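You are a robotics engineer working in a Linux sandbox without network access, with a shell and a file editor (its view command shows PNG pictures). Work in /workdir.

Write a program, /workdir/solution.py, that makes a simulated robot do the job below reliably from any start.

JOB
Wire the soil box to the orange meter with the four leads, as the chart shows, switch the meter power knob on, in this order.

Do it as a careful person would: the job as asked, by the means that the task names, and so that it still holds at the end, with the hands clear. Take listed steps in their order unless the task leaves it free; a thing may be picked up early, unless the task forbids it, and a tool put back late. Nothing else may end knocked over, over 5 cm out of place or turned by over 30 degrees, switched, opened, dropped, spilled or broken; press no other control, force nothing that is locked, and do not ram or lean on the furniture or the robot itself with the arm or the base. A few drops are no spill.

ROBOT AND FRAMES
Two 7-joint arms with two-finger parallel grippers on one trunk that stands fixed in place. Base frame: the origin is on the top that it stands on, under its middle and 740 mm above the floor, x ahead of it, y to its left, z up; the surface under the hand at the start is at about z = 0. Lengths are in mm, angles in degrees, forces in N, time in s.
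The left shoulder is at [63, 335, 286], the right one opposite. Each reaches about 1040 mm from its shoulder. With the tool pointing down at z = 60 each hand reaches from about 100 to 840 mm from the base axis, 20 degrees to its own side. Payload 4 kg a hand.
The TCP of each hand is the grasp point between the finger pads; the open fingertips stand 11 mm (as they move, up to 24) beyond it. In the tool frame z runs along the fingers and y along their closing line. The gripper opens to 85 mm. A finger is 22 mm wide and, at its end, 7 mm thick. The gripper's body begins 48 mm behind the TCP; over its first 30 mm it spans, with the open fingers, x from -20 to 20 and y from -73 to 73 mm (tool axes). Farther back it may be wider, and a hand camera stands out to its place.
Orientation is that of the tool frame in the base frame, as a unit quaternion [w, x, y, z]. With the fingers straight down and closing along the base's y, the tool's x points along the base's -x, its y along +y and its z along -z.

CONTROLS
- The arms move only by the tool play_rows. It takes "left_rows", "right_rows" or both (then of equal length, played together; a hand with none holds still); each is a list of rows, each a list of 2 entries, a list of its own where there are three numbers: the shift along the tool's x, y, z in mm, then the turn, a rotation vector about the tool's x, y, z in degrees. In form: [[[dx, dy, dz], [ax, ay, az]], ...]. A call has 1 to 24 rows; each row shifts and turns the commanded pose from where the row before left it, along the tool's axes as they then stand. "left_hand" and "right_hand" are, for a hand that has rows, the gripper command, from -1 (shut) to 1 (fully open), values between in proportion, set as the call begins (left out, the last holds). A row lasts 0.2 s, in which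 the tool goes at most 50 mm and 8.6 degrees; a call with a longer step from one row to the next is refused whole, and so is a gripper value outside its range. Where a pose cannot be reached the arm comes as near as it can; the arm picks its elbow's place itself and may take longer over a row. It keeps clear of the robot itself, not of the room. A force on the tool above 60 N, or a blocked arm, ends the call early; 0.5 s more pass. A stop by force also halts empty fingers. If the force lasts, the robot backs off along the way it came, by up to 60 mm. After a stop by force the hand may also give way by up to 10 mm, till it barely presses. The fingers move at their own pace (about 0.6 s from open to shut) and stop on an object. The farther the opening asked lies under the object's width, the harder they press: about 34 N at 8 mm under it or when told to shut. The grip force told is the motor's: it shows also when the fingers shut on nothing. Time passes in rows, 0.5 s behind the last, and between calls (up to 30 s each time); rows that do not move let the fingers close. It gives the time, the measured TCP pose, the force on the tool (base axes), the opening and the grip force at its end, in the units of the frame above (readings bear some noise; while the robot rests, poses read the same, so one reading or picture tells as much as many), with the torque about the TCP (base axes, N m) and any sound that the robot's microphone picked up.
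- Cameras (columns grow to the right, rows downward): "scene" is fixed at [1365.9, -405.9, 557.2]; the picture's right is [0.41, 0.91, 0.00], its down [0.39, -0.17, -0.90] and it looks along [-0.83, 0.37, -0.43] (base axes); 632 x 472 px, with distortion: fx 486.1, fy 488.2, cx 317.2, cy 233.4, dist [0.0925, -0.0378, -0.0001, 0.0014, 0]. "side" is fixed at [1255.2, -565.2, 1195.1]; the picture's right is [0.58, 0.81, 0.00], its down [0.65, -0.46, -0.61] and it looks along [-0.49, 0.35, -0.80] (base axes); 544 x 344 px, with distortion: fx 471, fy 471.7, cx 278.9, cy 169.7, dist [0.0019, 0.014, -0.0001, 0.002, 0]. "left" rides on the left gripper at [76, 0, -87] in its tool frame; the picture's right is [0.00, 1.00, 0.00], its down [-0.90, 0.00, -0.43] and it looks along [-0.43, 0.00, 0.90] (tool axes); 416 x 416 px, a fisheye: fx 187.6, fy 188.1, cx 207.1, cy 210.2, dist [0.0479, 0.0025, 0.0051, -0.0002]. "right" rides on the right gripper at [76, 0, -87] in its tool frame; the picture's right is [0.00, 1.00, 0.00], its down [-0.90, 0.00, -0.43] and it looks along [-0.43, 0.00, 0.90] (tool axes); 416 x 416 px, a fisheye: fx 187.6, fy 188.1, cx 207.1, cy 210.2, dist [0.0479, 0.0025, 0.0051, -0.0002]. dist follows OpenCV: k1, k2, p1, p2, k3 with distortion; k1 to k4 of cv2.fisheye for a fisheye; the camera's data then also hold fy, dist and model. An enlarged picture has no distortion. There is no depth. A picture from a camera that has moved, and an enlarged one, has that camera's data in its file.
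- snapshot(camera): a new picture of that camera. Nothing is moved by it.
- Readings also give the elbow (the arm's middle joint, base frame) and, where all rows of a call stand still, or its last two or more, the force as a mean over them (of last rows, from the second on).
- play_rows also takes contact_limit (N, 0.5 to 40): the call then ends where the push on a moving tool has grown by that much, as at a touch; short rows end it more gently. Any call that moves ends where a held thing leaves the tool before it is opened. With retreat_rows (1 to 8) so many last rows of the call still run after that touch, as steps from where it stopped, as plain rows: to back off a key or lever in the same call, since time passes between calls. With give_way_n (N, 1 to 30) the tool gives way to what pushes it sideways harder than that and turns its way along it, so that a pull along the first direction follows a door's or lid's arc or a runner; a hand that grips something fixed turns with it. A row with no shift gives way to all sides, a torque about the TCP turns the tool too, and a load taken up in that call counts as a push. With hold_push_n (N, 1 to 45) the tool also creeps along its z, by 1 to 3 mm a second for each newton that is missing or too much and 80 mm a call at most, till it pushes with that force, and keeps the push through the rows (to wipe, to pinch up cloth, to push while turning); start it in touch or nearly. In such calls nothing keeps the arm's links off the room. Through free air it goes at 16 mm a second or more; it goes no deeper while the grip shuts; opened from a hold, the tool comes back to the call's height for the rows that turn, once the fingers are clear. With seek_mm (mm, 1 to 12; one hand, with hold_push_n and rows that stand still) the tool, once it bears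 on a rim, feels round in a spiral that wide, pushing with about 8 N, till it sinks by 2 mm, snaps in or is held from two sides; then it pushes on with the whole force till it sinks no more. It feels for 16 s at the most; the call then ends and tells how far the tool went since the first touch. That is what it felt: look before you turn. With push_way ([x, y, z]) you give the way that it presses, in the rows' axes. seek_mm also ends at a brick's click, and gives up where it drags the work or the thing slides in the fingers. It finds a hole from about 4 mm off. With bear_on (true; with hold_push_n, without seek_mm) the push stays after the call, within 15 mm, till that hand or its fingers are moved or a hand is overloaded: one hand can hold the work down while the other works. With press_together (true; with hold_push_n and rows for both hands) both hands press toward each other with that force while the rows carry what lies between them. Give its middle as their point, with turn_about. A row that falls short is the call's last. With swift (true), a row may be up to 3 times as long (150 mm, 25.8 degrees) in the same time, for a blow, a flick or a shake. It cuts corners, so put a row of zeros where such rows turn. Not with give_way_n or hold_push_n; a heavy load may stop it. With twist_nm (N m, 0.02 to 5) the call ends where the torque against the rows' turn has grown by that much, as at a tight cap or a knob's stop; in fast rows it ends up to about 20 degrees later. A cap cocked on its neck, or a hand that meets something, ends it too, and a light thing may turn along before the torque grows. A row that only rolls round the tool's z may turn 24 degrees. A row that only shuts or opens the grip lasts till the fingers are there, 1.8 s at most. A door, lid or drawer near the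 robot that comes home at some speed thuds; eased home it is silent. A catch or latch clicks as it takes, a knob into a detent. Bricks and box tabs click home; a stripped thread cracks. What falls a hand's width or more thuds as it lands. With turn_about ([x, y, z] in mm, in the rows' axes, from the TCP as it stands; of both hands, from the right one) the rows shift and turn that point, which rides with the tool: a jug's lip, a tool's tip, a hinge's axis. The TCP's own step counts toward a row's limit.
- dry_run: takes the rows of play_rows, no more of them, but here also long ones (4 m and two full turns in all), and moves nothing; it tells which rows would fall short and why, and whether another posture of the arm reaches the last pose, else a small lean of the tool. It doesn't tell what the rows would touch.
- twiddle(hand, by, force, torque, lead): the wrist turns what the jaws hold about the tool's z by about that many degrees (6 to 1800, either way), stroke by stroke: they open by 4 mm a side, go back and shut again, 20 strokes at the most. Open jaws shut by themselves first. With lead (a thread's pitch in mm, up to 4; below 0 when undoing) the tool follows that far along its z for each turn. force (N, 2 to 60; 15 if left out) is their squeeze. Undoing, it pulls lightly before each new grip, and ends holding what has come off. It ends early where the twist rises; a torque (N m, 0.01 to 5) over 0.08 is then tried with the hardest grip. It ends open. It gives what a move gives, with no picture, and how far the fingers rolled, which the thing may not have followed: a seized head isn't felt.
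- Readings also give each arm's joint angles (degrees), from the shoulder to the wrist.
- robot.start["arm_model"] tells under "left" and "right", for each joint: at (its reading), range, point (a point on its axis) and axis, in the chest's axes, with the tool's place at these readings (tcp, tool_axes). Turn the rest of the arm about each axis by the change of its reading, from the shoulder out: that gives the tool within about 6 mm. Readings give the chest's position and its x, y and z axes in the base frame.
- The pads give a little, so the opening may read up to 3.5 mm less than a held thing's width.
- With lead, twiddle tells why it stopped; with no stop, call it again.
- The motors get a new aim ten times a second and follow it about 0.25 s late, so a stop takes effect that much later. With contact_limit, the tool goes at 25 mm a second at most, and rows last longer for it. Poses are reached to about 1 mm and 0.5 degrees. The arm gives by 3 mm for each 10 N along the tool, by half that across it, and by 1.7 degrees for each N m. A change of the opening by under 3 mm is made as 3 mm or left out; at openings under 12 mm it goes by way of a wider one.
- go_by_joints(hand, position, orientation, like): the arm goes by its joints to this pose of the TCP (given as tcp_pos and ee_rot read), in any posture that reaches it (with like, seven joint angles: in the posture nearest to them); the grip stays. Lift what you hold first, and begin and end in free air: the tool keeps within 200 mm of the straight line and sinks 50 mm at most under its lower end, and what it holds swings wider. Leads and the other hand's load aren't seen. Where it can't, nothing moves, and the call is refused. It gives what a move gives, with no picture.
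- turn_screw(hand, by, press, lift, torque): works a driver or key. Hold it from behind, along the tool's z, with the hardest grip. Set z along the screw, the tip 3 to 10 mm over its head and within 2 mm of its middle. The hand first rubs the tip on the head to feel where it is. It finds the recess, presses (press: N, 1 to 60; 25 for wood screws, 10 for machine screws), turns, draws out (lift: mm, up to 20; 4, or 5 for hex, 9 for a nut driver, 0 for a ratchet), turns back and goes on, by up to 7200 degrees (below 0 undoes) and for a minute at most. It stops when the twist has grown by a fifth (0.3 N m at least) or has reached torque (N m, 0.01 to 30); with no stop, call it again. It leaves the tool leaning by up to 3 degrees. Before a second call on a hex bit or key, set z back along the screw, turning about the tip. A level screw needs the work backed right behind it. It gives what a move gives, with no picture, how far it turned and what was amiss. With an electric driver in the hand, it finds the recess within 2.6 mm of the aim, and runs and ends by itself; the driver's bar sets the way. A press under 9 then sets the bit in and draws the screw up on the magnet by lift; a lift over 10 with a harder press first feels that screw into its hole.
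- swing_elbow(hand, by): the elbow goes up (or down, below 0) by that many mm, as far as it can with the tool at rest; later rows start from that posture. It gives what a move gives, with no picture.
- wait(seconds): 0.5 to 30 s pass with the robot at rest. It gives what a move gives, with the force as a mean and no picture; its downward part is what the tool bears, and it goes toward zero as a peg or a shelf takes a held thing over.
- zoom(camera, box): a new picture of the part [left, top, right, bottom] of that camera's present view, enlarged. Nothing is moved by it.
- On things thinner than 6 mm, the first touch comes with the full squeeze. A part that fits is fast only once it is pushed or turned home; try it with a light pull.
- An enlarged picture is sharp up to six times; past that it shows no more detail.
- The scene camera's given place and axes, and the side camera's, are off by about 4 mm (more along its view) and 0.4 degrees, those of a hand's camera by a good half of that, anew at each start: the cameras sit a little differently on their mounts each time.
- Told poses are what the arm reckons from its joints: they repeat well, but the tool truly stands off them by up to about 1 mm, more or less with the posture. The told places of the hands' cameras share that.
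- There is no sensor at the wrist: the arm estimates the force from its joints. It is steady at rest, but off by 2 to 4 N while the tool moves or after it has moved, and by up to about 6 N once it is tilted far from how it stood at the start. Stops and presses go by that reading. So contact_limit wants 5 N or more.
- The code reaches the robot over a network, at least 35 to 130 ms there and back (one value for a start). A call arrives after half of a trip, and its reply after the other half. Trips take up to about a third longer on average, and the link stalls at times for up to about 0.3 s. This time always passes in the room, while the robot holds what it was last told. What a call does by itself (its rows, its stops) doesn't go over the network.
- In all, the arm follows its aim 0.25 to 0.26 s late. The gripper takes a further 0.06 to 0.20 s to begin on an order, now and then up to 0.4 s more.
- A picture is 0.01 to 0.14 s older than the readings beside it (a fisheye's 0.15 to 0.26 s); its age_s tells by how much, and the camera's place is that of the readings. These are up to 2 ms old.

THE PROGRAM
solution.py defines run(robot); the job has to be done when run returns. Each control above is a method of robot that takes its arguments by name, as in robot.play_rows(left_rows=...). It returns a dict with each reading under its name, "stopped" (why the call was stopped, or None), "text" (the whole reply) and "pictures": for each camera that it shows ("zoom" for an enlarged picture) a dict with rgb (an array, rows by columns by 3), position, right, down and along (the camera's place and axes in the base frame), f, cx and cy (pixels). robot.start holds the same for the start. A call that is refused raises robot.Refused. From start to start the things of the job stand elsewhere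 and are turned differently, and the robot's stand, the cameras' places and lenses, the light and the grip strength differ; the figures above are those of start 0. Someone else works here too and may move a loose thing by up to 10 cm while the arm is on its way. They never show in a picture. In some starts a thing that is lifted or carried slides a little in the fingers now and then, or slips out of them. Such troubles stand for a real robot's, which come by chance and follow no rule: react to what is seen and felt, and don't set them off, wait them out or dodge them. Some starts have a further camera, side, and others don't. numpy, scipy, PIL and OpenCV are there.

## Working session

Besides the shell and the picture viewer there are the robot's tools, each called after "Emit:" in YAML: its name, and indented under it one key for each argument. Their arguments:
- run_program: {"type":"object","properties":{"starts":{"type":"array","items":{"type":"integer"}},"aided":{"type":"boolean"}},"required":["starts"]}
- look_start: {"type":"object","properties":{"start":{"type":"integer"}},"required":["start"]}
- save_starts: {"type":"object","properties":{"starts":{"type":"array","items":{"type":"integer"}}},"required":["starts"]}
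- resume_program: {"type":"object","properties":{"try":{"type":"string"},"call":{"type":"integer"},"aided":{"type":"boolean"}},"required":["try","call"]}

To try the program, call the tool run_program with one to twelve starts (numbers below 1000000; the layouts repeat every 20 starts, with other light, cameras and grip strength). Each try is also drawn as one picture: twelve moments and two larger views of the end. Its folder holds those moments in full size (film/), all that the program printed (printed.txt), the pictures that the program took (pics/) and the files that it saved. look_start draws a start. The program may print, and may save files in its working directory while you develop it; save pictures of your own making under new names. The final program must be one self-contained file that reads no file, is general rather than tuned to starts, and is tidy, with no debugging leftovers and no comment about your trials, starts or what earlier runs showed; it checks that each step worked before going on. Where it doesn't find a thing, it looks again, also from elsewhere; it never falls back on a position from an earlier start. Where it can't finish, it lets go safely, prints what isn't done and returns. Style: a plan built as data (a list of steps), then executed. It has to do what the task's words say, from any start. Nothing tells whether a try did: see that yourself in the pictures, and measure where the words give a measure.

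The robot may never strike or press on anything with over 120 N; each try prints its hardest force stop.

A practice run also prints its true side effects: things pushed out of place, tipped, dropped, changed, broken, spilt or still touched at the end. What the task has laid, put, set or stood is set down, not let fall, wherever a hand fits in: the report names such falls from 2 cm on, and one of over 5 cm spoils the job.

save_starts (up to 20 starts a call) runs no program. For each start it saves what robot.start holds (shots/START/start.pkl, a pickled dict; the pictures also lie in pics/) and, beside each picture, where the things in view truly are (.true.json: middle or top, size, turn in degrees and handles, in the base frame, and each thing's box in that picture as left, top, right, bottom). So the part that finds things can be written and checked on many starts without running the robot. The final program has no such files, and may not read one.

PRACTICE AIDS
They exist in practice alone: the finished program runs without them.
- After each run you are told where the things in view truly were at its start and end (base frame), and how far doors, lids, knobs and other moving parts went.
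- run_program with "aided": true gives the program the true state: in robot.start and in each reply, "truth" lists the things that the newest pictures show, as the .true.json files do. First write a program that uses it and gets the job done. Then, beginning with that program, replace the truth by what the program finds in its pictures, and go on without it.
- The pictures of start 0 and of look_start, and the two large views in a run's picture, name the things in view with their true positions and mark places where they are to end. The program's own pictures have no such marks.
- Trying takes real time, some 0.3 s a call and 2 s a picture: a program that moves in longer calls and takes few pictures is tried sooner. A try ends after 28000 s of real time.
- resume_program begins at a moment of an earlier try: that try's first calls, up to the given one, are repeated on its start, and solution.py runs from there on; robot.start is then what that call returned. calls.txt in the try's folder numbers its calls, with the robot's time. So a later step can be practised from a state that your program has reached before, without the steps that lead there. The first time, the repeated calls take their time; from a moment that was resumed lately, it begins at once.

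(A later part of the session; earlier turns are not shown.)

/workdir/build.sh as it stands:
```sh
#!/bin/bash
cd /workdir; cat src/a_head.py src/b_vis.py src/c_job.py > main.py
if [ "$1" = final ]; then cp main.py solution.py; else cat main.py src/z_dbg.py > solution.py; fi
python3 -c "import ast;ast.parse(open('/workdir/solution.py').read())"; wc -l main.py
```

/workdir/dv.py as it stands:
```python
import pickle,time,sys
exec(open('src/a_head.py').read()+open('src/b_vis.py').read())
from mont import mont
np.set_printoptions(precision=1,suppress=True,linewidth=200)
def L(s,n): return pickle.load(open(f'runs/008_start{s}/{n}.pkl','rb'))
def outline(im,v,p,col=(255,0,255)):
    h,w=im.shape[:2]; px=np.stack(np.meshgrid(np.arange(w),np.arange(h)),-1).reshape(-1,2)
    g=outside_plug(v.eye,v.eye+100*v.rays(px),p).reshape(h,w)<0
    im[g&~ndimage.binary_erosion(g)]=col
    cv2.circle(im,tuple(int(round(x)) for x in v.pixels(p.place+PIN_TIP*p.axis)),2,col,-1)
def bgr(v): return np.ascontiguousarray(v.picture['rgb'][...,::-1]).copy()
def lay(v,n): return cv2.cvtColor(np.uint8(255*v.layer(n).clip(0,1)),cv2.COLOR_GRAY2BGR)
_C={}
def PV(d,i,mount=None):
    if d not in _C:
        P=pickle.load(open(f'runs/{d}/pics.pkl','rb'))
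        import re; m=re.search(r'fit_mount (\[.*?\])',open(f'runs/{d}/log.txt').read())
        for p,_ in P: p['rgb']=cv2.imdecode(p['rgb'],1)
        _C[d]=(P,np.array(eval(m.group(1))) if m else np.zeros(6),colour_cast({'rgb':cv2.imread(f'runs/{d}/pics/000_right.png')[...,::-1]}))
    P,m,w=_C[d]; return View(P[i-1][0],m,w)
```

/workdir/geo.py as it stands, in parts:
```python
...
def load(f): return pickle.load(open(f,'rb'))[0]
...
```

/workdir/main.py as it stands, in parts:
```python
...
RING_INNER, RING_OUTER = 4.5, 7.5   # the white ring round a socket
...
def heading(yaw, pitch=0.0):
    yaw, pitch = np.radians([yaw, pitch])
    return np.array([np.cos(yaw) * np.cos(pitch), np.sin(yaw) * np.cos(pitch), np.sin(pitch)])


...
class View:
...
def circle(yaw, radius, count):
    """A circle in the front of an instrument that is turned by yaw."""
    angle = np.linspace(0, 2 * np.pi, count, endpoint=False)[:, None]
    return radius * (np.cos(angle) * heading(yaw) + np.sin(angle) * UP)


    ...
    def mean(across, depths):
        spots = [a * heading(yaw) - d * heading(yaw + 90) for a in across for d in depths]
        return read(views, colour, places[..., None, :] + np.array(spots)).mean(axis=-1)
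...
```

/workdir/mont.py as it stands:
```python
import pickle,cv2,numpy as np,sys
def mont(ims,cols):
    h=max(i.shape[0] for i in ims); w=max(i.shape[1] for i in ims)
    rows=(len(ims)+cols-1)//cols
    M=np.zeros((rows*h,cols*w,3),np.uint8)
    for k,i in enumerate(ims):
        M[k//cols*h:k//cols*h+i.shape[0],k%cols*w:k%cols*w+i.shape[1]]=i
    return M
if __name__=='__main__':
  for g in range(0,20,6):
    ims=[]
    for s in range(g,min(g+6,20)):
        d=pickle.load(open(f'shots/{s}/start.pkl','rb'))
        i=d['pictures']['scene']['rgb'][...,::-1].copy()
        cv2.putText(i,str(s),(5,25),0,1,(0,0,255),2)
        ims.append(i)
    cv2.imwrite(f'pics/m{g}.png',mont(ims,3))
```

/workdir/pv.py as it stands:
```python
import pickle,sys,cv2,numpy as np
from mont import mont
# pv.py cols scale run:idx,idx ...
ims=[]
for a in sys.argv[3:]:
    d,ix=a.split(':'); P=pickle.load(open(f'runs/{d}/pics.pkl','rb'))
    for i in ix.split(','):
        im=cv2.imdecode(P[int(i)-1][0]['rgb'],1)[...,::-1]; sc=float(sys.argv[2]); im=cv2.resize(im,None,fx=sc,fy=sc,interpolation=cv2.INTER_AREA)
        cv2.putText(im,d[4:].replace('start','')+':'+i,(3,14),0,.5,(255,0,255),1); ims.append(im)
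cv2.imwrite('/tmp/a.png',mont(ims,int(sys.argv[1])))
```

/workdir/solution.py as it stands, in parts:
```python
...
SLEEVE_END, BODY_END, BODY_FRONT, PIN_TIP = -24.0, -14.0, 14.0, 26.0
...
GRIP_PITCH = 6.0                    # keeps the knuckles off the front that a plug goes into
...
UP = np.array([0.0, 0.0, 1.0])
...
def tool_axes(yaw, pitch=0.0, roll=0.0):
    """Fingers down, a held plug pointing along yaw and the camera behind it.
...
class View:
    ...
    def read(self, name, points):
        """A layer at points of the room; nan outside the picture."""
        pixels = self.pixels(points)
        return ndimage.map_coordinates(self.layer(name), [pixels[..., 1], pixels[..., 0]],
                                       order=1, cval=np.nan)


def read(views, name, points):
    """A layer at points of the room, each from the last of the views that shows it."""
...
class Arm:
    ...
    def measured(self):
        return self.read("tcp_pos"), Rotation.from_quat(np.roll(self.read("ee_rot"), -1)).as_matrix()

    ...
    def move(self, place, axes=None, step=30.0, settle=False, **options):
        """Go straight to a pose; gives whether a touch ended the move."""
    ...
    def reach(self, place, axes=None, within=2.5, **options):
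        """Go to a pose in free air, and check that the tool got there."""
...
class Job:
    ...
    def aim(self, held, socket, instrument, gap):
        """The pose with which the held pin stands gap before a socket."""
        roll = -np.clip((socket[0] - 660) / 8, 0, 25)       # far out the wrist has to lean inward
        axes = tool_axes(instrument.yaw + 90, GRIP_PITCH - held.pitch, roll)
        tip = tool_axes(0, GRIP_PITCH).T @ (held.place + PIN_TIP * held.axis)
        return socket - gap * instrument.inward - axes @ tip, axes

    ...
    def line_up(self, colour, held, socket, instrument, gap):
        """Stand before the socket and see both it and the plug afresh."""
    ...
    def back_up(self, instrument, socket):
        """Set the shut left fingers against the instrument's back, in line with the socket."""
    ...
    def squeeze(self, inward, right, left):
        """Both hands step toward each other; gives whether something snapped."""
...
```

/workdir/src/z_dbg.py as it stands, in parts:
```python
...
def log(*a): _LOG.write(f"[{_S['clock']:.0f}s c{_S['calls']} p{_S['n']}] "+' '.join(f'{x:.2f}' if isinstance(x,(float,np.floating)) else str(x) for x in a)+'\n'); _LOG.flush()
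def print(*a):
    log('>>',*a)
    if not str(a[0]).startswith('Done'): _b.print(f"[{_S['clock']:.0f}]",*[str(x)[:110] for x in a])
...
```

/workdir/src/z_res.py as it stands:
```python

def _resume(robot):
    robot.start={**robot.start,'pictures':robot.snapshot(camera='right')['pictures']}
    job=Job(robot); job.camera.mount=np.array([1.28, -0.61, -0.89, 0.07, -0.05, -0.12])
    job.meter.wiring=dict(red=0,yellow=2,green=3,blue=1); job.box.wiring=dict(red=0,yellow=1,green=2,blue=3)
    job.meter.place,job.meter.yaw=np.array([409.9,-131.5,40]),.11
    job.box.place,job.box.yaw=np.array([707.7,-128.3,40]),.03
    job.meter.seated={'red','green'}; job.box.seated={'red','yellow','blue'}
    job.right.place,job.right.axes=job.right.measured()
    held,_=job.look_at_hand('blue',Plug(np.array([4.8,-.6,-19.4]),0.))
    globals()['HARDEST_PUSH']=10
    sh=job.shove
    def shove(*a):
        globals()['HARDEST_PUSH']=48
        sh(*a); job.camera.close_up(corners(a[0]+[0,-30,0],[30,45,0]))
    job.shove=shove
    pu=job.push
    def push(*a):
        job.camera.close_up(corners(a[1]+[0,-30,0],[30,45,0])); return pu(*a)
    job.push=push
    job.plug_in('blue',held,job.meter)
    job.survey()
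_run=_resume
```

```bash
cd /workdir; cat > L.sh <<'E'
#!/bin/bash
echo == $1; awk -v a=$2 -v b=$3 '{t=substr($1,2)+0; if(t>=a&&t<=b)print}' runs/$1/log.txt | grep -v "force on the tool changed" | sed 's/stopped in row//; s/measure_instrument/MI/; s/the right tool went since the first touch//; s/(right hand): it sank and bears again, or is held fro/sank/; s/  */ /g; s/\[ /[/g' | grep -Ev "${4:-NOTHING}" | cut -c1-200
E
chmod +x L.sh; ./L.sh 014_start37 35 90 " MI "; ./L.sh 014_start37 405 610 " MI |Done"; ./L.sh 014_start47 185 260 " MI |Done"
```

```text
== 014_start37
[36s c19 p11] fit_mount [1.03, 2.32, 0.06, -0.07, -0.04, 0.08] 8
[36s c19 p11] >> Done: calibrate the hand camera
[39s c24 p15] survey {'red': [P[451.8 -202. 9.5] y-1.7 p0.0, P[451.1 -241.8 9.5] y-0.9 p-0.0]}
[46s c28 p17] measure_plug red P[452. -200. 14.3] y-0.9 p0.0 
[46s c28 p17] landing (0, 20.0, 0) 0
[54s c33 p17] grip 0 12.00 36.8 [447. -199.9 29.3]
[56s c35 p18] look_at_hand P[2.8 0. -15. ] y0.1 p-4.7 0.83 12.0
[61s c38 p19] look_at_hand P[4.5 0.9 -15. ] y-0.0 p-4.7 0.83 12.0
[61s c38 p19] line_up [0.9 4. 0. ] 0.98 
[68s c41 p19] back_up [-0.2 139.3 0.2]
[70s c43 p20] look_at_hand P[4.5 1. -15. ] y-0.0 p-4.7 0.83 12.0
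[70s c43 p20] line_up [0.2 -0.3 0. ] 0.90 
== 014_start37
[410s c305 p68] push False 1.1/-1 -0.2/1 0.3/-1 0.2/3 0.3/7 0.4/12 0.5/15 1.3/17 end 1.29 
[410s c306 p69] look_at_hand P[3.5 1.2 -14.4] y0.8 p9.1 0.73 11.6
[412s c309 p70] look_at_hand P[3.8 1.4 -14.4] y0.5 p8.9 0.78 11.6
[412s c309 p70] line_up [-1. 1. 0.] 0.72 
[420s c313 p70] ! 3 sank [': [-0.6, 8.5, 2.1]']
[434s c331 p70] ! 1 (right hand): the arm was blocked (hand on something []
[434s c331 p70] >> Trying again: 1 (right hand): the arm was blocked (hand on something outside); the commanded pose is now the measured one
[435s c332 p70] grip 0 11.60 36.6 [478.2 -146.8 58.5]
[451s c345 p74] survey {'green': [P[451.8 -283.3 9.5] y-4.1 p0.0, P[468.9 -325.9 9.5] y0.2 p0.0]}
[457s c349 p76] measure_plug green P[450.9 -281.6 12.5] y-4.2 p0.0 
[457s c349 p76] landing (0, 20.0, 0) 0
[467s c355 p76] grip 0 12.00 36.7 [446.2 -281.3 30.3]
[469s c357 p77] look_at_hand P[6.3 -0.4 -19.4] y-0.1 p-0.0 0.80 12.0
[474s c360 p78] look_at_hand P[7.1 1. -19.4] y-0.2 p0.0 0.73 12.0
[474s c360 p78] line_up [1. 2.8 0. ] 0.94 
[479s c363 p78] back_up [3.3 139.6 -0.3]
[480s c365 p79] look_at_hand P[7.1 1.2 -19.4] y-0.1 p0.0 0.69 12.0
[480s c365 p79] line_up [0.1 -0.2 -0. ] 0.91 
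[487s c369 p79] ! 3 sank [': [-0.2, 8.4, 1.3]']
[491s c374 p79] ! ['heard: snap']
[493s c376 p79] push True 0.7/2 -3.1/1 4.8/2 4.9/6 4.9/9 5.3/13 5.7/15 7.5/16 7.5/20 7.6/23 7.7/28 7.7/32 7.8/36 7.9/40 8.2/40 8.2/42 8.0/43 7.8/42 7.5/42 7.2/43 -1.7/-0 6.4/0 6.5/5 6.4/8 6.6/12 7.1/1
[499s c385 p83] survey {'blue': [P[668.4 -291.3 9.5] y175.4 p0.0]}
[506s c389 p85] measure_plug blue P[667.9 -289.8 14.7] y175.5 p0.0 
[506s c389 p85] landing (0, 20.0, 0) 0
[513s c393 p85] grip 0 12.00 36.6 [672.4 -290.8 29.9]
[515s c395 p86] look_at_hand P[2.1 0.2 -15.2] y-0.0 p-0.0 0.85 12.0
[520s c398 p87] look_at_hand P[0.9 1. -15.2] y0.6 p-0.0 0.83 12.0
[520s c398 p87] line_up [1.5 3.9 -0. ] 0.96 
[526s c401 p87] back_up [2.9 139.3 -0.1]
[527s c403 p88] look_at_hand P[0.9 1.2 -15.2] y1.0 p-0.0 0.82 12.0
[527s c403 p88] line_up [0.2 -0.9 0. ] 0.90 
[538s c408 p88] ! 3 sank [': [-1.5, 9.2, 2.9]']
[541s c412 p88] ! ['heard: snap']
[542s c414 p88] push True -2.5/-1 6.9/-1 6.9/4 7.0/9 7.8/13 10.9/10 end 10.98 
[549s c423 p92] survey {'green': [P[484. -328.5 9.5] y12.5 p0.0]}
[555s c427 p94] measure_plug green P[483.9 -326.4 12.7] y12.1 p0.0 
[555s c427 p94] landing (0, 20.0, 0) 296
[563s c432 p94] grip 0 11.60 37.0 [478.6 -327.7 33.3]
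[565s c434 p95] look_at_hand P[5.5 0.1 -19.4] y-0.3 p-4.2 0.86 11.6
[570s c437 p96] look_at_hand P[6.8 1.1 -19.4] y-0.5 p-4.2 0.85 11.6
[570s c437 p96] line_up [-0.8 2. 0. ] 0.97 
[579s c441 p96] back_up [0.9 88.2 -0.4]
[580s c443 p97] look_at_hand P[6.7 1.1 -19.4] y-0.4 p-4.2 0.79 11.6
[580s c443 p97] line_up [-0.1 -0.1 0. ] 0.85 
[590s c448 p97] ! 3 (right hand): the held thing left the tool; the comma [': [-4.0, 10.6, 3.9]']
[590s c448 p97] >> Trying again: 3 (right hand): the held thing left the tool; the commanded pose is now the measured one
[590s c449 p97] grip 0 0.00 30.2 [738.4 -147.3 63. ]
[598s c458 p101] survey {'green': [P[753.6 -144.5 9.5] y76.2 p-0.0]}
[604s c459 p101] ! ['right hand out of reach, approached as far as the arm can: row 12 (row 12: joint 4 at its ']
[605s c460 p101] ! ['right hand out of reach, approached as far as the arm can: row 1 (row 1: joint 4 at its en']
[606s c461 p101] ! ['right hand out of reach, approached as far as the arm can: row 1 (row 1: joint 4 at its en']
[606s c461 p101] >> Trying again: no loose green plug is found
== 014_start47
[185s c133 p39] look_at_hand P[3.7 0.4 -19.4] y-0.3 p-4.8 0.85 12.0
[185s c133 p39] line_up [-0.4 0.7 0. ] 0.82 
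[200s c137 p39] ! 3 sank [': [-0.9, 5.4, 1.2]']
[210s c150 p39] ! ['heard: snap']
[211s c151 p39] push False 1.0/0 7.4/0 7.5/3 7.4/6 7.7/8 8.1/12 8.4/14 8.9/16 9.1/19 9.4/21 9.8/24 11.6/26 12.6/27 16.4/25 end 17.28 
[211s c152 p40] look_at_hand P[2.8 0. -19.4] y-0.2 p11.1 0.84 12.0
[215s c155 p40] grip 7.50 7.30 0.1 [598.9 -178. 55.2]
[228s c170 p40] ! 1 (right hand): the arm was blocked (hand on something []
[228s c170 p40] >> Trying again: 1 (right hand): the arm was blocked (hand on something outside); the commanded pose is now the measured one
[235s c179 p44] survey {'red': [P[599.1 -135.2 40. ] y89.6 p0.0]}
[242s c185 p46] measure_plug red P[599.4 -134.5 39. ] y88.2 p0.0 
[242s c185 p46] landing (0, 20.0, 0) 0
[253s c192 p46] grip 0 11.70 31.8 [599.2 -139.5 53. ]
[256s c195 p47] >> Trying again: the red plug sits badly in the hand
[257s c196 p47] grip 0 12.50 31.2 [595.1 -161.5 94.2]
```

```bash
cd /workdir; cat > st1.py <<'E'
import re,glob,numpy as np,sys
num=r'-?\d+\.?\d*'
rows=[]
for f in sorted(sum([glob.glob(f'runs/{p}_*/log.txt') for p in sys.argv[1:]],[])):
    seek=None;tp=0;gz=np.nan
    for l in open(f):
        t=int(re.match(r'\[(\d+)s',l).group(1)) if l[0]=='[' else 0
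        if 'measure_plug' in l: pz=float(re.findall(num,l.split('P[')[1])[2]); col=l.split()[4]
        if ' grip 0 ' in l: gz=float(re.findall(num,l.split('[')[2])[2])
        if 'look_at_hand' in l: h=list(map(float,re.findall(num,l.split('P[')[1])))
        if 'line_up' in l: seek=None; tl=t
        if 'went since' in l: seek=list(map(float,re.findall(num,l.split('touch')[-1]))); ts=t-tl; sank='sank' in l
        m=re.search(r'(press_home|push) (True|False) (.*) end ('+num+')',l)
        if m:
            d=[tuple(map(float,x.split('/'))) for x in m.group(3).split()]
            rows.append((f[5:-8].replace('start',''),col,pz,gz,h[0],h[2],h[4],d[0][0],d[1][0] if len(d)>1 else np.nan,seek,seek and ts,m.group(2),max(x[1] for x in d),float(m.group(4))))
            seek=None
S=[r for r in rows if r[9]]; N=[r for r in rows if not r[9]]
print(len(S),len(N))
A=np.array([[r[7],r[8],*r[9],r[10],r[6],r[2],r[5],r[3]] for r in S])
print('d0 d1 sx sy sz T pitch pz hz gz'); print(np.nanmean(A,0).round(1),np.nanstd(A,0).round(1)); print(np.corrcoef(A[:,:9].T).round(2)[[0,2,4,5]])
print('noseek d0',sorted(r[7] for r in N))
import matplotlib; matplotlib.use('Agg'); import matplotlib.pyplot as P
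f,a=P.subplots(2,3,figsize=(11,6.5)); a=a.ravel()
for ax,(i,j) in zip(a,[(0,4),(0,3),(2,4),(6,4),(7,4),(2,5)]):
    n='d0 d1 sx sy sz T pitch pz hz gz'.split(); ax.scatter(A[:,i],A[:,j],s=10); ax.set_xlabel(n[i]); ax.set_ylabel(n[j]); ax.grid()
P.tight_layout(); P.savefig('/tmp/a.png',dpi=85)
E
python3 st1.py 010 011 014
```

```text
104 52
d0 d1 sx sy sz T pitch pz hz gz
[  0.6   7.3  -0.8   6.2   0.6  10.1  -0.6  10.3 -19.3  30.5] [2.1 2.2 1.3 2.  1.2 4.  1.8 3.5 1.6 3.6]
[[ 1.    0.4   0.08 -0.5  -0.49  0.31 -0.18 -0.37 -0.42]
 [ 0.08 -0.01  1.    0.04 -0.01 -0.38 -0.11 -0.01 -0.15]
 [-0.49 -0.43 -0.01  0.12  1.   -0.09  0.04  0.28  0.5 ]
 [ 0.31  0.16 -0.38 -0.52 -0.09  1.   -0.23 -0.01  0.18]]
noseek d0 [-1.0, 4.1, 4.2, 4.4, 4.5, 4.6, 4.6, 4.6, 4.6, 4.8, 4.9, 4.9, 5.0, 5.0, 5.2, 5.3, 5.3, 5.4, 5.4, 5.4, 5.4, 5.5, 5.5, 5.5, 5.6, 5.8, 5.9, 5.9, 5.9, 6.0, 6.0, 6.0, 6.1, 6.1, 6.1, 6.2, 6.4, 6.4, 6.4, 6.4, 6.8, 6.9, 6.9, 7.0, 7.0, 7.2, 7.3, 7.6, 9.7, 11.5, 13.5, 14.8]Traceback (most recent call last):
  File "/workdir/st1.py", line 23, in <module>
    import matplotlib; matplotlib.use('Agg'); import matplotlib.pyplot as P
    ^^^^^^^^^^^^^^^^^
ModuleNotFoundError: No module named 'matplotlib'
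```

View /tmp/a.png

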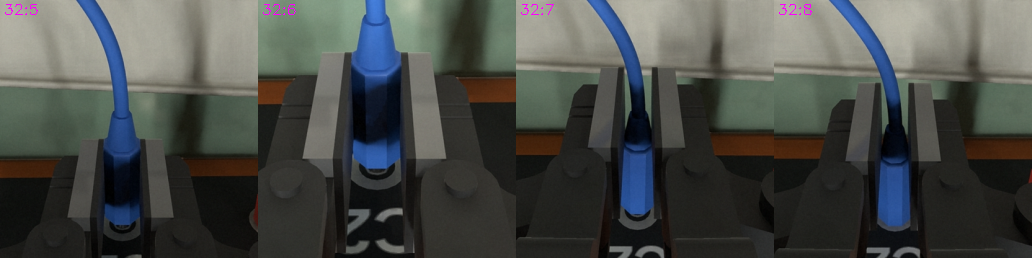

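```bash
cd /workdir; sed -i '/^import matplotlib/,$d' st1.py; cat >> st1.py <<'E'
for lo,hi in [(-9,-2),(-2,-1),(-1,0),(0,1),(1,2),(2,3),(3,4)]:
    B=A[(A[:,0]>=lo)&(A[:,0]<hi)]; print(lo,hi,len(B),'d1',B[:,1].mean().round(1),'sx',B[:,2].mean().round(1),B[:,2].std().round(1),'sy',np.median(B[:,3]),'sz',B[:,4].mean().round(1),B[:,4].std().round(1),'T',B[:,5].mean().round(0))
print('sx',np.sort(A[:,2])); 
for r in S:
    if r[10]>14 or abs(r[9][0])>2.5: print(r[0],r[1],'pitch',r[6],'d0',r[7],r[9],r[10])
import collections
for k in sorted({r[0] for r in rows}):
    R=[r for r in rows if r[0]==k]; print(k,'pz',np.median([r[2] for r in R]),'seek',sum(bool(r[9]) for r in R),len(R),'sz',[r[9][2] for r in R if r[9]])
E
python3 st1.py 010 011 014 | tail -n +9
```

```text
-9 -2 10 d1 5.4 sx -0.7 0.8 sy 8.55 sz 2.2 1.6 T 10.0
-2 -1 11 d1 5.8 sx -0.4 0.4 sy 7.2 sz 1.1 0.4 T 7.0
-1 0 20 d1 7.4 sx -1.7 2.2 sy 6.5 sz 0.6 0.8 T 10.0
0 1 20 d1 7.2 sx -0.5 0.6 sy 6.2 sz 0.6 0.6 T 10.0
1 2 11 d1 7.3 sx -0.9 0.6 sy 5.5 sz 0.1 1.4 T 12.0
2 3 11 d1 8.3 sx -0.1 0.5 sy 5.5 sz -0.5 1.4 T 10.0
3 4 21 d1 8.3 sx -0.7 1.3 sy 4.6 sz 0.3 0.6 T 12.0
sx [-7.3 -7.2 -4.  -3.6 -3.2 -2.7 -2.5 -2.3 -2.3 -2.2 -2.  -1.9 -1.9 -1.8
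 -1.7 -1.7 -1.6 -1.5 -1.5 -1.4 -1.4 -1.4 -1.4 -1.4 -1.3 -1.3 -1.3 -1.3
 -1.2 -1.1 -1.1 -1.1 -1.  -1.  -1.  -0.9 -0.9 -0.9 -0.9 -0.8 -0.8 -0.8
 -0.7 -0.7 -0.7 -0.7 -0.6 -0.5 -0.5 -0.5 -0.5 -0.5 -0.5 -0.5 -0.4 -0.4
 -0.4 -0.4 -0.4 -0.4 -0.4 -0.4 -0.3 -0.3 -0.3 -0.3 -0.2 -0.2 -0.2 -0.2
 -0.2 -0.2 -0.1 -0.1 -0.1 -0.1 -0.1  0.   0.   0.1  0.1  0.1  0.1  0.1
  0.1  0.2  0.2  0.2  0.2  0.2  0.3  0.3  0.3  0.4  0.4  0.4  0.5  0.5
  0.6  0.6  0.6  0.8  1.   1.9]
010_2 yellow pitch -0.0 d0 -0.9 [-4.0, 6.1, 0.0] 11
010_3 green pitch -0.0 d0 -2.7 [-0.5, 5.1, -1.0] 21
011_28 yellow pitch 4.2 d0 -0.7 [-3.2, 7.4, 2.2] 8
011_30 yellow pitch 0.0 d0 3.9 [1.9, 4.6, 0.8] 20
011_31 blue pitch 0.0 d0 3.7 [-0.1, 3.5, 0.1] 15
014_35 red pitch -0.0 d0 -0.5 [-2.7, 6.0, 0.7] 15
014_35 yellow pitch 0.0 d0 3.6 [-3.6, 5.4, 0.2] 15
014_37 red pitch -4.7 d0 -0.3 [-7.3, 3.8, -0.5] 22
014_37 green pitch -5.6 d0 0.2 [0.2, 1.4, 1.0] 18
014_45 red pitch -0.0 d0 3.9 [-1.9, 4.3, 0.8] 15
014_45 yellow pitch -0.0 d0 -0.2 [-7.2, 4.8, -0.1] 21
014_46 yellow pitch -0.0 d0 0.1 [-1.0, 6.2, -0.6] 20
014_47 red pitch -4.8 d0 1.0 [-0.9, 5.4, 1.2] 15
010_0 pz 9.3 seek 1 8 sz [-0.5]
010_1 pz 8.5 seek 6 8 sz [0.3, -2.4, -0.9, -0.9, -2.6, -2.8]
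010_2 pz 10.8 seek 6 8 sz [-0.3, 0.7, 1.1, 0.5, -0.8, 0.0]
010_3 pz 10.350000000000001 seek 5 8 sz [1.4, 1.3, 1.6, -0.1, -1.0]
011_24 pz 10.1 seek 8 8 sz [1.4, 1.3, 0.7, 0.9, 1.1, 0.7, 1.0, 0.0]
011_28 pz 10.2 seek 7 8 sz [0.8, 0.5, 0.4, 0.4, 1.2, 0.9, 2.2]
011_29 pz 9.9 seek 1 8 sz [-0.6]
011_30 pz 10.7 seek 6 8 sz [1.3, 1.0, 0.5, 0.7, 1.1, 0.8]
011_31 pz 9.75 seek 7 8 sz [0.9, 0.9, 1.2, 0.1, 2.2, -0.6, 0.5]
011_32 pz 11.2 seek 5 10 sz [-1.0, 0.2, 1.2, -1.4, 0.4]
014_33 pz 8.9 seek 6 8 sz [1.2, 0.0, 1.0, 1.2, -0.3, -1.7]
014_34 pz 9.399999999999999 seek 5 6 sz [1.0, 0.7, 1.3, 0.3, 0.3]
014_35 pz 9.45 seek 4 8 sz [0.7, 1.6, 0.6, 0.2]
014_36 pz 9.55 seek 7 8 sz [-0.3, 0.7, 0.3, 0.7, 1.1, 0.9, 0.9]
014_37 pz 14.55 seek 9 10 sz [-0.5, 1.6, 4.4, 4.1, 3.9, 1.0, 0.2, 1.3, 2.9]
014_38 pz 8.7 seek 5 6 sz [0.7, 0.6, 1.3, 0.8, 1.0]
014_39 pz 8.9 seek 4 7 sz [0.4, 0.9, 0.3, 0.7]
014_45 pz 10.149999999999999 seek 4 8 sz [0.6, 0.8, 0.7, -0.1]
014_46 pz 9.4 seek 5 9 sz [0.1, 2.0, 0.7, 0.7, -0.6]
014_47 pz 7.75 seek 3 4 sz [-3.4, 0.5, 1.2]
```

```bash
cd /workdir; python3 - <<'E'
s=open('src/z_res.py').read()
a=s.index("    globals()['HARDEST_PUSH']=10")
s=s[:a]+'''    I=job.meter; arm=job.right; socket=I.socket('blue'); inward=I.inward
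    place, axes = job.aim(held, socket, I, 55); arm.move(place + 25 * UP, axes, step=25)
    held, socket = job.line_up('blue', held, socket, I, 14)
    job.back_up(I, socket)
    held, socket = job.line_up('blue', held, socket, I, 6)
    L0=job.left.place.copy()
    for dx,dz in [(0,z) for z in (-5,-4,-3,-2,-1,0,1,2,3,4,5,6,12)]+[(x,.5) for x in (-4,-3,-2,-1,1,2,3,4)]:
        s=socket+[dx,0,dz]
        arm.reach(*job.aim(held,s,I,3),within=1.0); out=[]
        for k in range(4):
            job.squeeze(inward,4 if k else 6,2 if k else 0)
            p,ax=arm.measured(); tip=p+ax@tool_axes(0,GRIP_PITCH).T@(held.place+PIN_TIP*held.axis)-socket; f=arm.read('ft_force')
            out.append(f'({tip[0]:.1f} {tip[1]:.1f} {tip[2]:.1f}|{f[0]:.0f} {-f[1]:.0f} {f[2]:.0f})')
            if -f[1]>11: break
        log('poke',dx,dz,*out)
        job.squeeze(inward,-(4*k+8),-2*k)
    held, socket2 = job.line_up('blue', held, socket, I, 6)
_run=_resume
'''
open('src/z_res.py','w').write(s)
E
./build.sh; cat src/z_res.py >> solution.py
```

```text
1026 main.py
```

Emit:
resume_program:
  try: "011_start32"
  call: 235
  aided: true

```text
start 32: the program ran to its end; ended at 403 s after 113 calls; force stops 0; side effects: blue lead meter is still touched; picture: runs/015_start32/film.png
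truly, at the start (base frame, mm): red lead middle [300.0, -203.0, 6.0]; red plug middle [461.0, -231.0, 10.0], turned -93.0 degrees; red plug middle [464.0, -192.0, 10.0], turned -93.0 degrees; yellow lead middle [815.0, -207.0, 6.0]; yellow plug middle [651.0, -219.0, 10.0], turned 87.0 degrees; yellow plug middle [653.0, -179.0, 10.0], turned 87.0 degrees; green lead middle [295.0, -282.0, 6.0]; green plug middle [457.0, -311.0, 10.0], turned -93.0 degrees; green plug middle [459.0, -271.0, 10.0], turned -93.0 degrees; blue lead middle [810.0, -287.0, 6.0]; blue plug middle [647.0, -299.0, 10.0], turned 87.0 degrees; blue plug middle [649.0, -259.0, 10.0], turned 87.0 degrees; meter power knob middle [470.0, -78.0, 97.0], turned to 0.0 degrees (shut 0.0, open 120.0); wiring chart middle [561.0, 204.0, 133.0], turned 2.0 degrees; resistivity meter middle [410.0, -65.0, 44.0], turned 0.0 degrees; left lead tray middle [327.0, -244.0, 4.0], turned -3.0 degrees
truly, at the end (base frame, mm): red lead middle [472.0, -286.0, 17.0]; red plug middle [603.0, -140.0, 40.0], turned -1.0 degrees; red plug middle [335.0, -143.0, 40.0], turned 0.0 degrees; yellow lead middle [787.0, -233.0, 11.0]; yellow plug middle [638.0, -216.0, 10.0], turned 71.0 degrees; yellow plug middle [674.0, -139.0, 40.0], turned 0.0 degrees; green lead middle [351.0, -255.0, 11.0]; green plug middle [468.0, -314.0, 10.0], turned -79.0 degrees; green plug middle [484.0, -143.0, 40.0], turned 0.0 degrees; blue lead middle [600.0, -255.0, 19.0]; blue plug middle [384.0, -160.0, 41.0], turned 0.0 degrees; blue plug middle [813.0, -140.0, 40.0], turned -1.0 degrees; meter power knob middle [469.0, -78.0, 97.0], turned to 0.0 degrees (shut 0.0, open 120.0); resistivity meter middle [409.0, -65.0, 44.0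], turned 0.0 degrees; left lead tray middle [327.0, -244.0, 4.0], turned -3.0 degrees; wiring chart middle [561.0, 204.0, 133.0], turned 2.0 degrees
truly, parts that move: meter power knob turns from 0 (shut) to 120 (open) degrees: 0 at the start, 0 to 0 on the way, 0 at the end
end 403.2 real 296
```

```bash
cd /workdir; tail -n +7 runs/015_start32/log.txt | cut -d']' -f2- | cut -c1-220
```

```text
 line_up [-0.3 -0.9  0. ] 0.92 TRUE [384.0, -159.0, 39.0] y90.0 t90
 poke 0 -5 (0.2 -1.6 -6.3|1 9 2) (0.2 -1.6 -6.4|-0 17 4)
 poke 0 -4 (0.3 -1.5 -5.1|-1 8 1) (0.3 -1.6 -5.1|-2 16 3)
 poke 0 -3 (0.5 -1.5 -3.8|-1 9 0) (0.5 -1.5 -3.8|-2 17 2)
 poke 0 -2 (0.6 -0.9 -1.3|-1 9 3) (0.5 -1.0 -1.3|-3 17 5)
 poke 0 -1 (0.3 1.7 0.2|-1 2 0) (0.4 3.2 0.3|-1 8 5) (0.3 6.1 0.1|-2 9 6) (0.2 7.0 0.2|-2 15 7)
 poke 0 0 (0.3 1.4 0.3|0 4 0) (0.2 2.9 0.3|1 8 2) (0.2 6.1 -0.1|0 9 2) (0.3 7.1 0.3|0 14 3)
 poke 0 1 (0.2 1.6 0.2|0 4 -2) (0.4 3.2 0.2|-1 9 0) (-0.0 6.2 0.1|0 10 1) (0.3 7.3 0.2|-0 16 2)
 poke 0 2 (0.1 1.1 0.5|-1 3 -2) (0.1 2.7 0.3|-1 8 -2) (0.1 6.2 0.1|0 9 -1) (0.3 6.6 0.2|-0 14 -0)
 poke 0 3 (0.1 -2.0 3.3|-1 11 1)
 poke 0 4 (0.7 -2.2 4.5|-2 10 2) (0.7 -2.2 4.5|-2 17 4)
 poke 0 5 (0.1 -1.9 5.8|-1 9 2) (0.0 -2.0 5.7|-2 17 4)
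 poke 0 6 (0.1 -2.0 5.6|-1 9 2) (0.2 -2.0 5.6|-0 16 6)
 poke 0 12 (-0.1 -1.9 11.7|-0 8 3) (-0.1 -2.0 11.7|-2 16 4)
 poke -4 0.50 (-3.8 -2.1 0.1|0 9 2) (-3.7 -2.0 0.1|-1 16 3)
 poke -3 0.50 (-2.5 -1.9 0.0|-1 11 3) (-2.5 -1.9 0.0|-2 18 5)
 poke -2 0.50 (0.2 1.6 -0.1|1 4 -0) (-0.0 2.6 -0.1|0 8 1) (0.1 5.8 0.3|1 10 1) (-0.1 6.8 0.2|2 15 3)
 poke -1 0.50 (0.0 1.2 0.0|3 5 -2) (-0.0 2.9 0.1|1 8 0) (0.0 5.9 0.0|0 9 3) (0.1 7.0 0.2|0 16 4)
 poke 1 0.50 (-0.1 1.5 0.1|-1 3 -1) (0.1 2.9 -0.1|-2 7 2) (0.1 6.0 0.2|-2 9 1) (0.2 7.1 -0.1|-3 17 3)
 poke 2 0.50 (0.2 1.5 0.2|-2 5 1) (0.2 3.1 0.0|-3 10 1) (0.1 6.0 -0.0|-4 10 2) (-0.0 7.1 0.2|-4 16 2)
 poke 3 0.50 (2.7 -1.7 1.3|-2 9 3) (2.7 -1.7 1.2|-4 17 5)
 poke 4 0.50 (4.0 -1.6 1.0|-1 11 2) (4.1 -1.6 1.0|-1 17 4)
 look_at_hand P[  5.5   0.5 -19.4] y0.8 p0.0 0.82 11.8
 line_up [-0.  -0.2  0. ] 0.87 TRUE [384.0, -160.0, 41.0] y90.0 t91
```

```bash
cd /workdir; python3 - <<'E'
import pickle,numpy as np,re,glob
s=pickle.load(open('shots/0/start.pkl','rb')); m=s['arm_model']['right']
print({k:(v if k!='joints' else '') for k,v in m.items()} if isinstance(m,dict) else type(m))
for j in m['joints']: print(j)
z=sorted(float(re.findall(r'-?\d+\.?\d*',l.split('[')[2])[2]) for f in glob.glob('runs/014_*/log.txt') for l in open(f) if ' grip 0 ' in l)
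print([x for x in z if x<45])
for st in (0,3,7,12): 
    s=pickle.load(open(f'shots/{st}/start.pkl','rb')); print(s['chest position'],s['arm_model']['right']['joints'][1]['point'])
E
python3 pv.py 4 0.62 014_start37:93,94,95,99
```

```text
{'at': [19.73, 1.89, -11.37, 88.57, 0.39, 89.69, 148.86], 'range': [[-175.0, 175.0], [-126.0, 126.0], [-175.0, 175.0], [2.0, 145.0], [-175.0, 175.0], [-117.0, 117.0], [-175.0, 175.0]], 'point': [[60.0, -330.0, -128.3], [61.8, -335.1, 0.0], [70.5, -338.7, 210.3], [73.7, -330.9, 420.6], [248.9, -217.8, 419.1], [339.5, -162.9, 418.3], [339.2, -163.0, 250.9]], 'axis': [[0.0, 0.0, 1.0], [-0.3377, 0.9413, 0.0], [-0.031, -0.0111, -0.9995], [-0.5165, 0.8563, 0.0065], [-0.8563, -0.5165, 0.0074], [-0.5165, 0.8563, -0.0003], [0.0015, 0.0013, 1.0]], 'slides': [False, False, False, False, False, False, False], 'tcp': [339.0, -163.2, 108.8], 'tool_axes': [[-1.0, 0.0007, 0.0015], [0.0007, 1.0, -0.0013], [-0.0015, -0.0013, -1.0]]}Traceback (most recent call last):
  File "<stdin>", line 4, in <module>
KeyError: 'joints'
```

View /tmp/a.png

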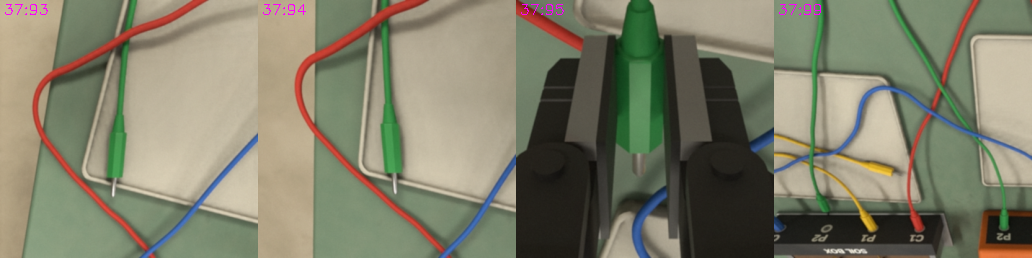

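```bash
cd /workdir; cat > t2.py <<'E'
from dv import *
import re,glob
np.set_printoptions(precision=2)
def crisp(v,places,yaw,d):
    def around(r): return read([v],"white",places[...,None,:]+circle(yaw,r,24))
    edges=[(around(RING_INNER+d),around(RING_INNER-d)),(around(RING_OUTER-d),around(RING_OUTER+d))]
    return sum(np.maximum((l-k)/(l+k+0.1),0).mean(axis=-1) for l,k in edges)
sh=np.arange(-5,5.1,.5)
for d in sorted(glob.glob('runs/014_*')):
    d=d[5:]; out=[]
    for name,sp in (('meter',50),('soil box',70)):
        l=[l for l in open(f'runs/{d}/log.txt') if 'measure_instrument '+name in l and 'True' in l][1]
        p=int(re.search(r' p(\d+)\]',l).group(1)); x,y,yaw=map(float,re.findall(r'-?\d+\.?\d*',l.split(name)[1])[:3]); v=PV(d,p)
        for dl in (.6,1.2):
            def best(c): return crisp(v,(c+sh[:,None,None]*heading(yaw)+sh[None,:,None]*UP).reshape(-1,3),yaw,dl).max()
            on=[best(np.array([x,y,40])+(k-1.5)*sp*heading(yaw)) for k in range(4)]
            off=[best(np.array([x,y,40])+(k-1.5)*sp*heading(yaw)+o) for k in range(4) for o in ([18,0,0],[-18,0,0],[0,0,18],[0,0,-18],[0,-30,0],[10,0,22])]
            out.append(f'{min(on):.2f}/{np.median(off):.2f}/{max(off):.2f}')
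    print(d,out)
E
python3 t2.py; grep -h " grip 0 " runs/014_*/log.txt | awk '{print $NF+0}' | sort -n | awk '$1<45' | tr '\n' ' '; python3 pv.py 3 0.8 014_start37:14,15 014_start33:15
```

```text
014_start33 ['0.45/0.10/0.32', '0.71/0.15/0.54', '0.35/0.08/0.27', '0.58/0.14/0.46']
014_start34 ['0.44/0.11/0.32', '0.70/0.16/0.54', '0.34/0.08/0.26', '0.57/0.14/0.46']
014_start35 ['0.70/0.09/0.40', '0.89/0.14/0.61', '0.57/0.08/0.35', '0.81/0.15/0.55']
014_start36 ['0.52/0.11/0.35', '0.77/0.17/0.56', '0.42/0.08/0.31', '0.67/0.14/0.51']
014_start37 ['0.40/0.10/0.31', '0.66/0.15/0.53', '0.31/0.07/0.26', '0.54/0.12/0.46']
014_start38 ['0.42/0.11/0.32', '0.68/0.16/0.53', '0.34/0.08/0.26', '0.58/0.14/0.46']
014_start39 ['0.44/0.10/0.33', '0.71/0.15/0.55', '0.34/0.07/0.26', '0.57/0.13/0.46']
014_start45 ['0.52/0.10/0.36', '0.78/0.15/0.58', '0.44/0.08/0.31', '0.70/0.14/0.52']
014_start46 ['0.61/0.10/0.39', '0.83/0.14/0.59', '0.48/0.08/0.32', '0.72/0.15/0.52']
014_start47 ['0.44/0.11/0.32', '0.71/0.16/0.54', '0.35/0.07/0.27', '0.61/0.13/0.47']
0 0 0 0 0 0 0 0 0 0 0 0 0 0 29.1 29.2 29.3 29.3 29.3 29.3 29.3 29.3 29.4 29.4 29.4 29.4 29.4 29.4 29.5 29.5 29.6 29.7 29.7 29.7 29.8 29.9 29.9 29.9 29.9 29.9 29.9 29.9 29.9 29.9 29.9 30.1 30.1 30.1 30.1 30.1 30.1 30.1 30.1 30.1 30.1 30.1 30.2 30.2 30.2 30.2 30.2 30.3 30.3 30.3 30.3 30.3 30.4 30.5 30.5 30.7 30.9 31.1 31.9 32.5 32.5 32.5 33.3 
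```

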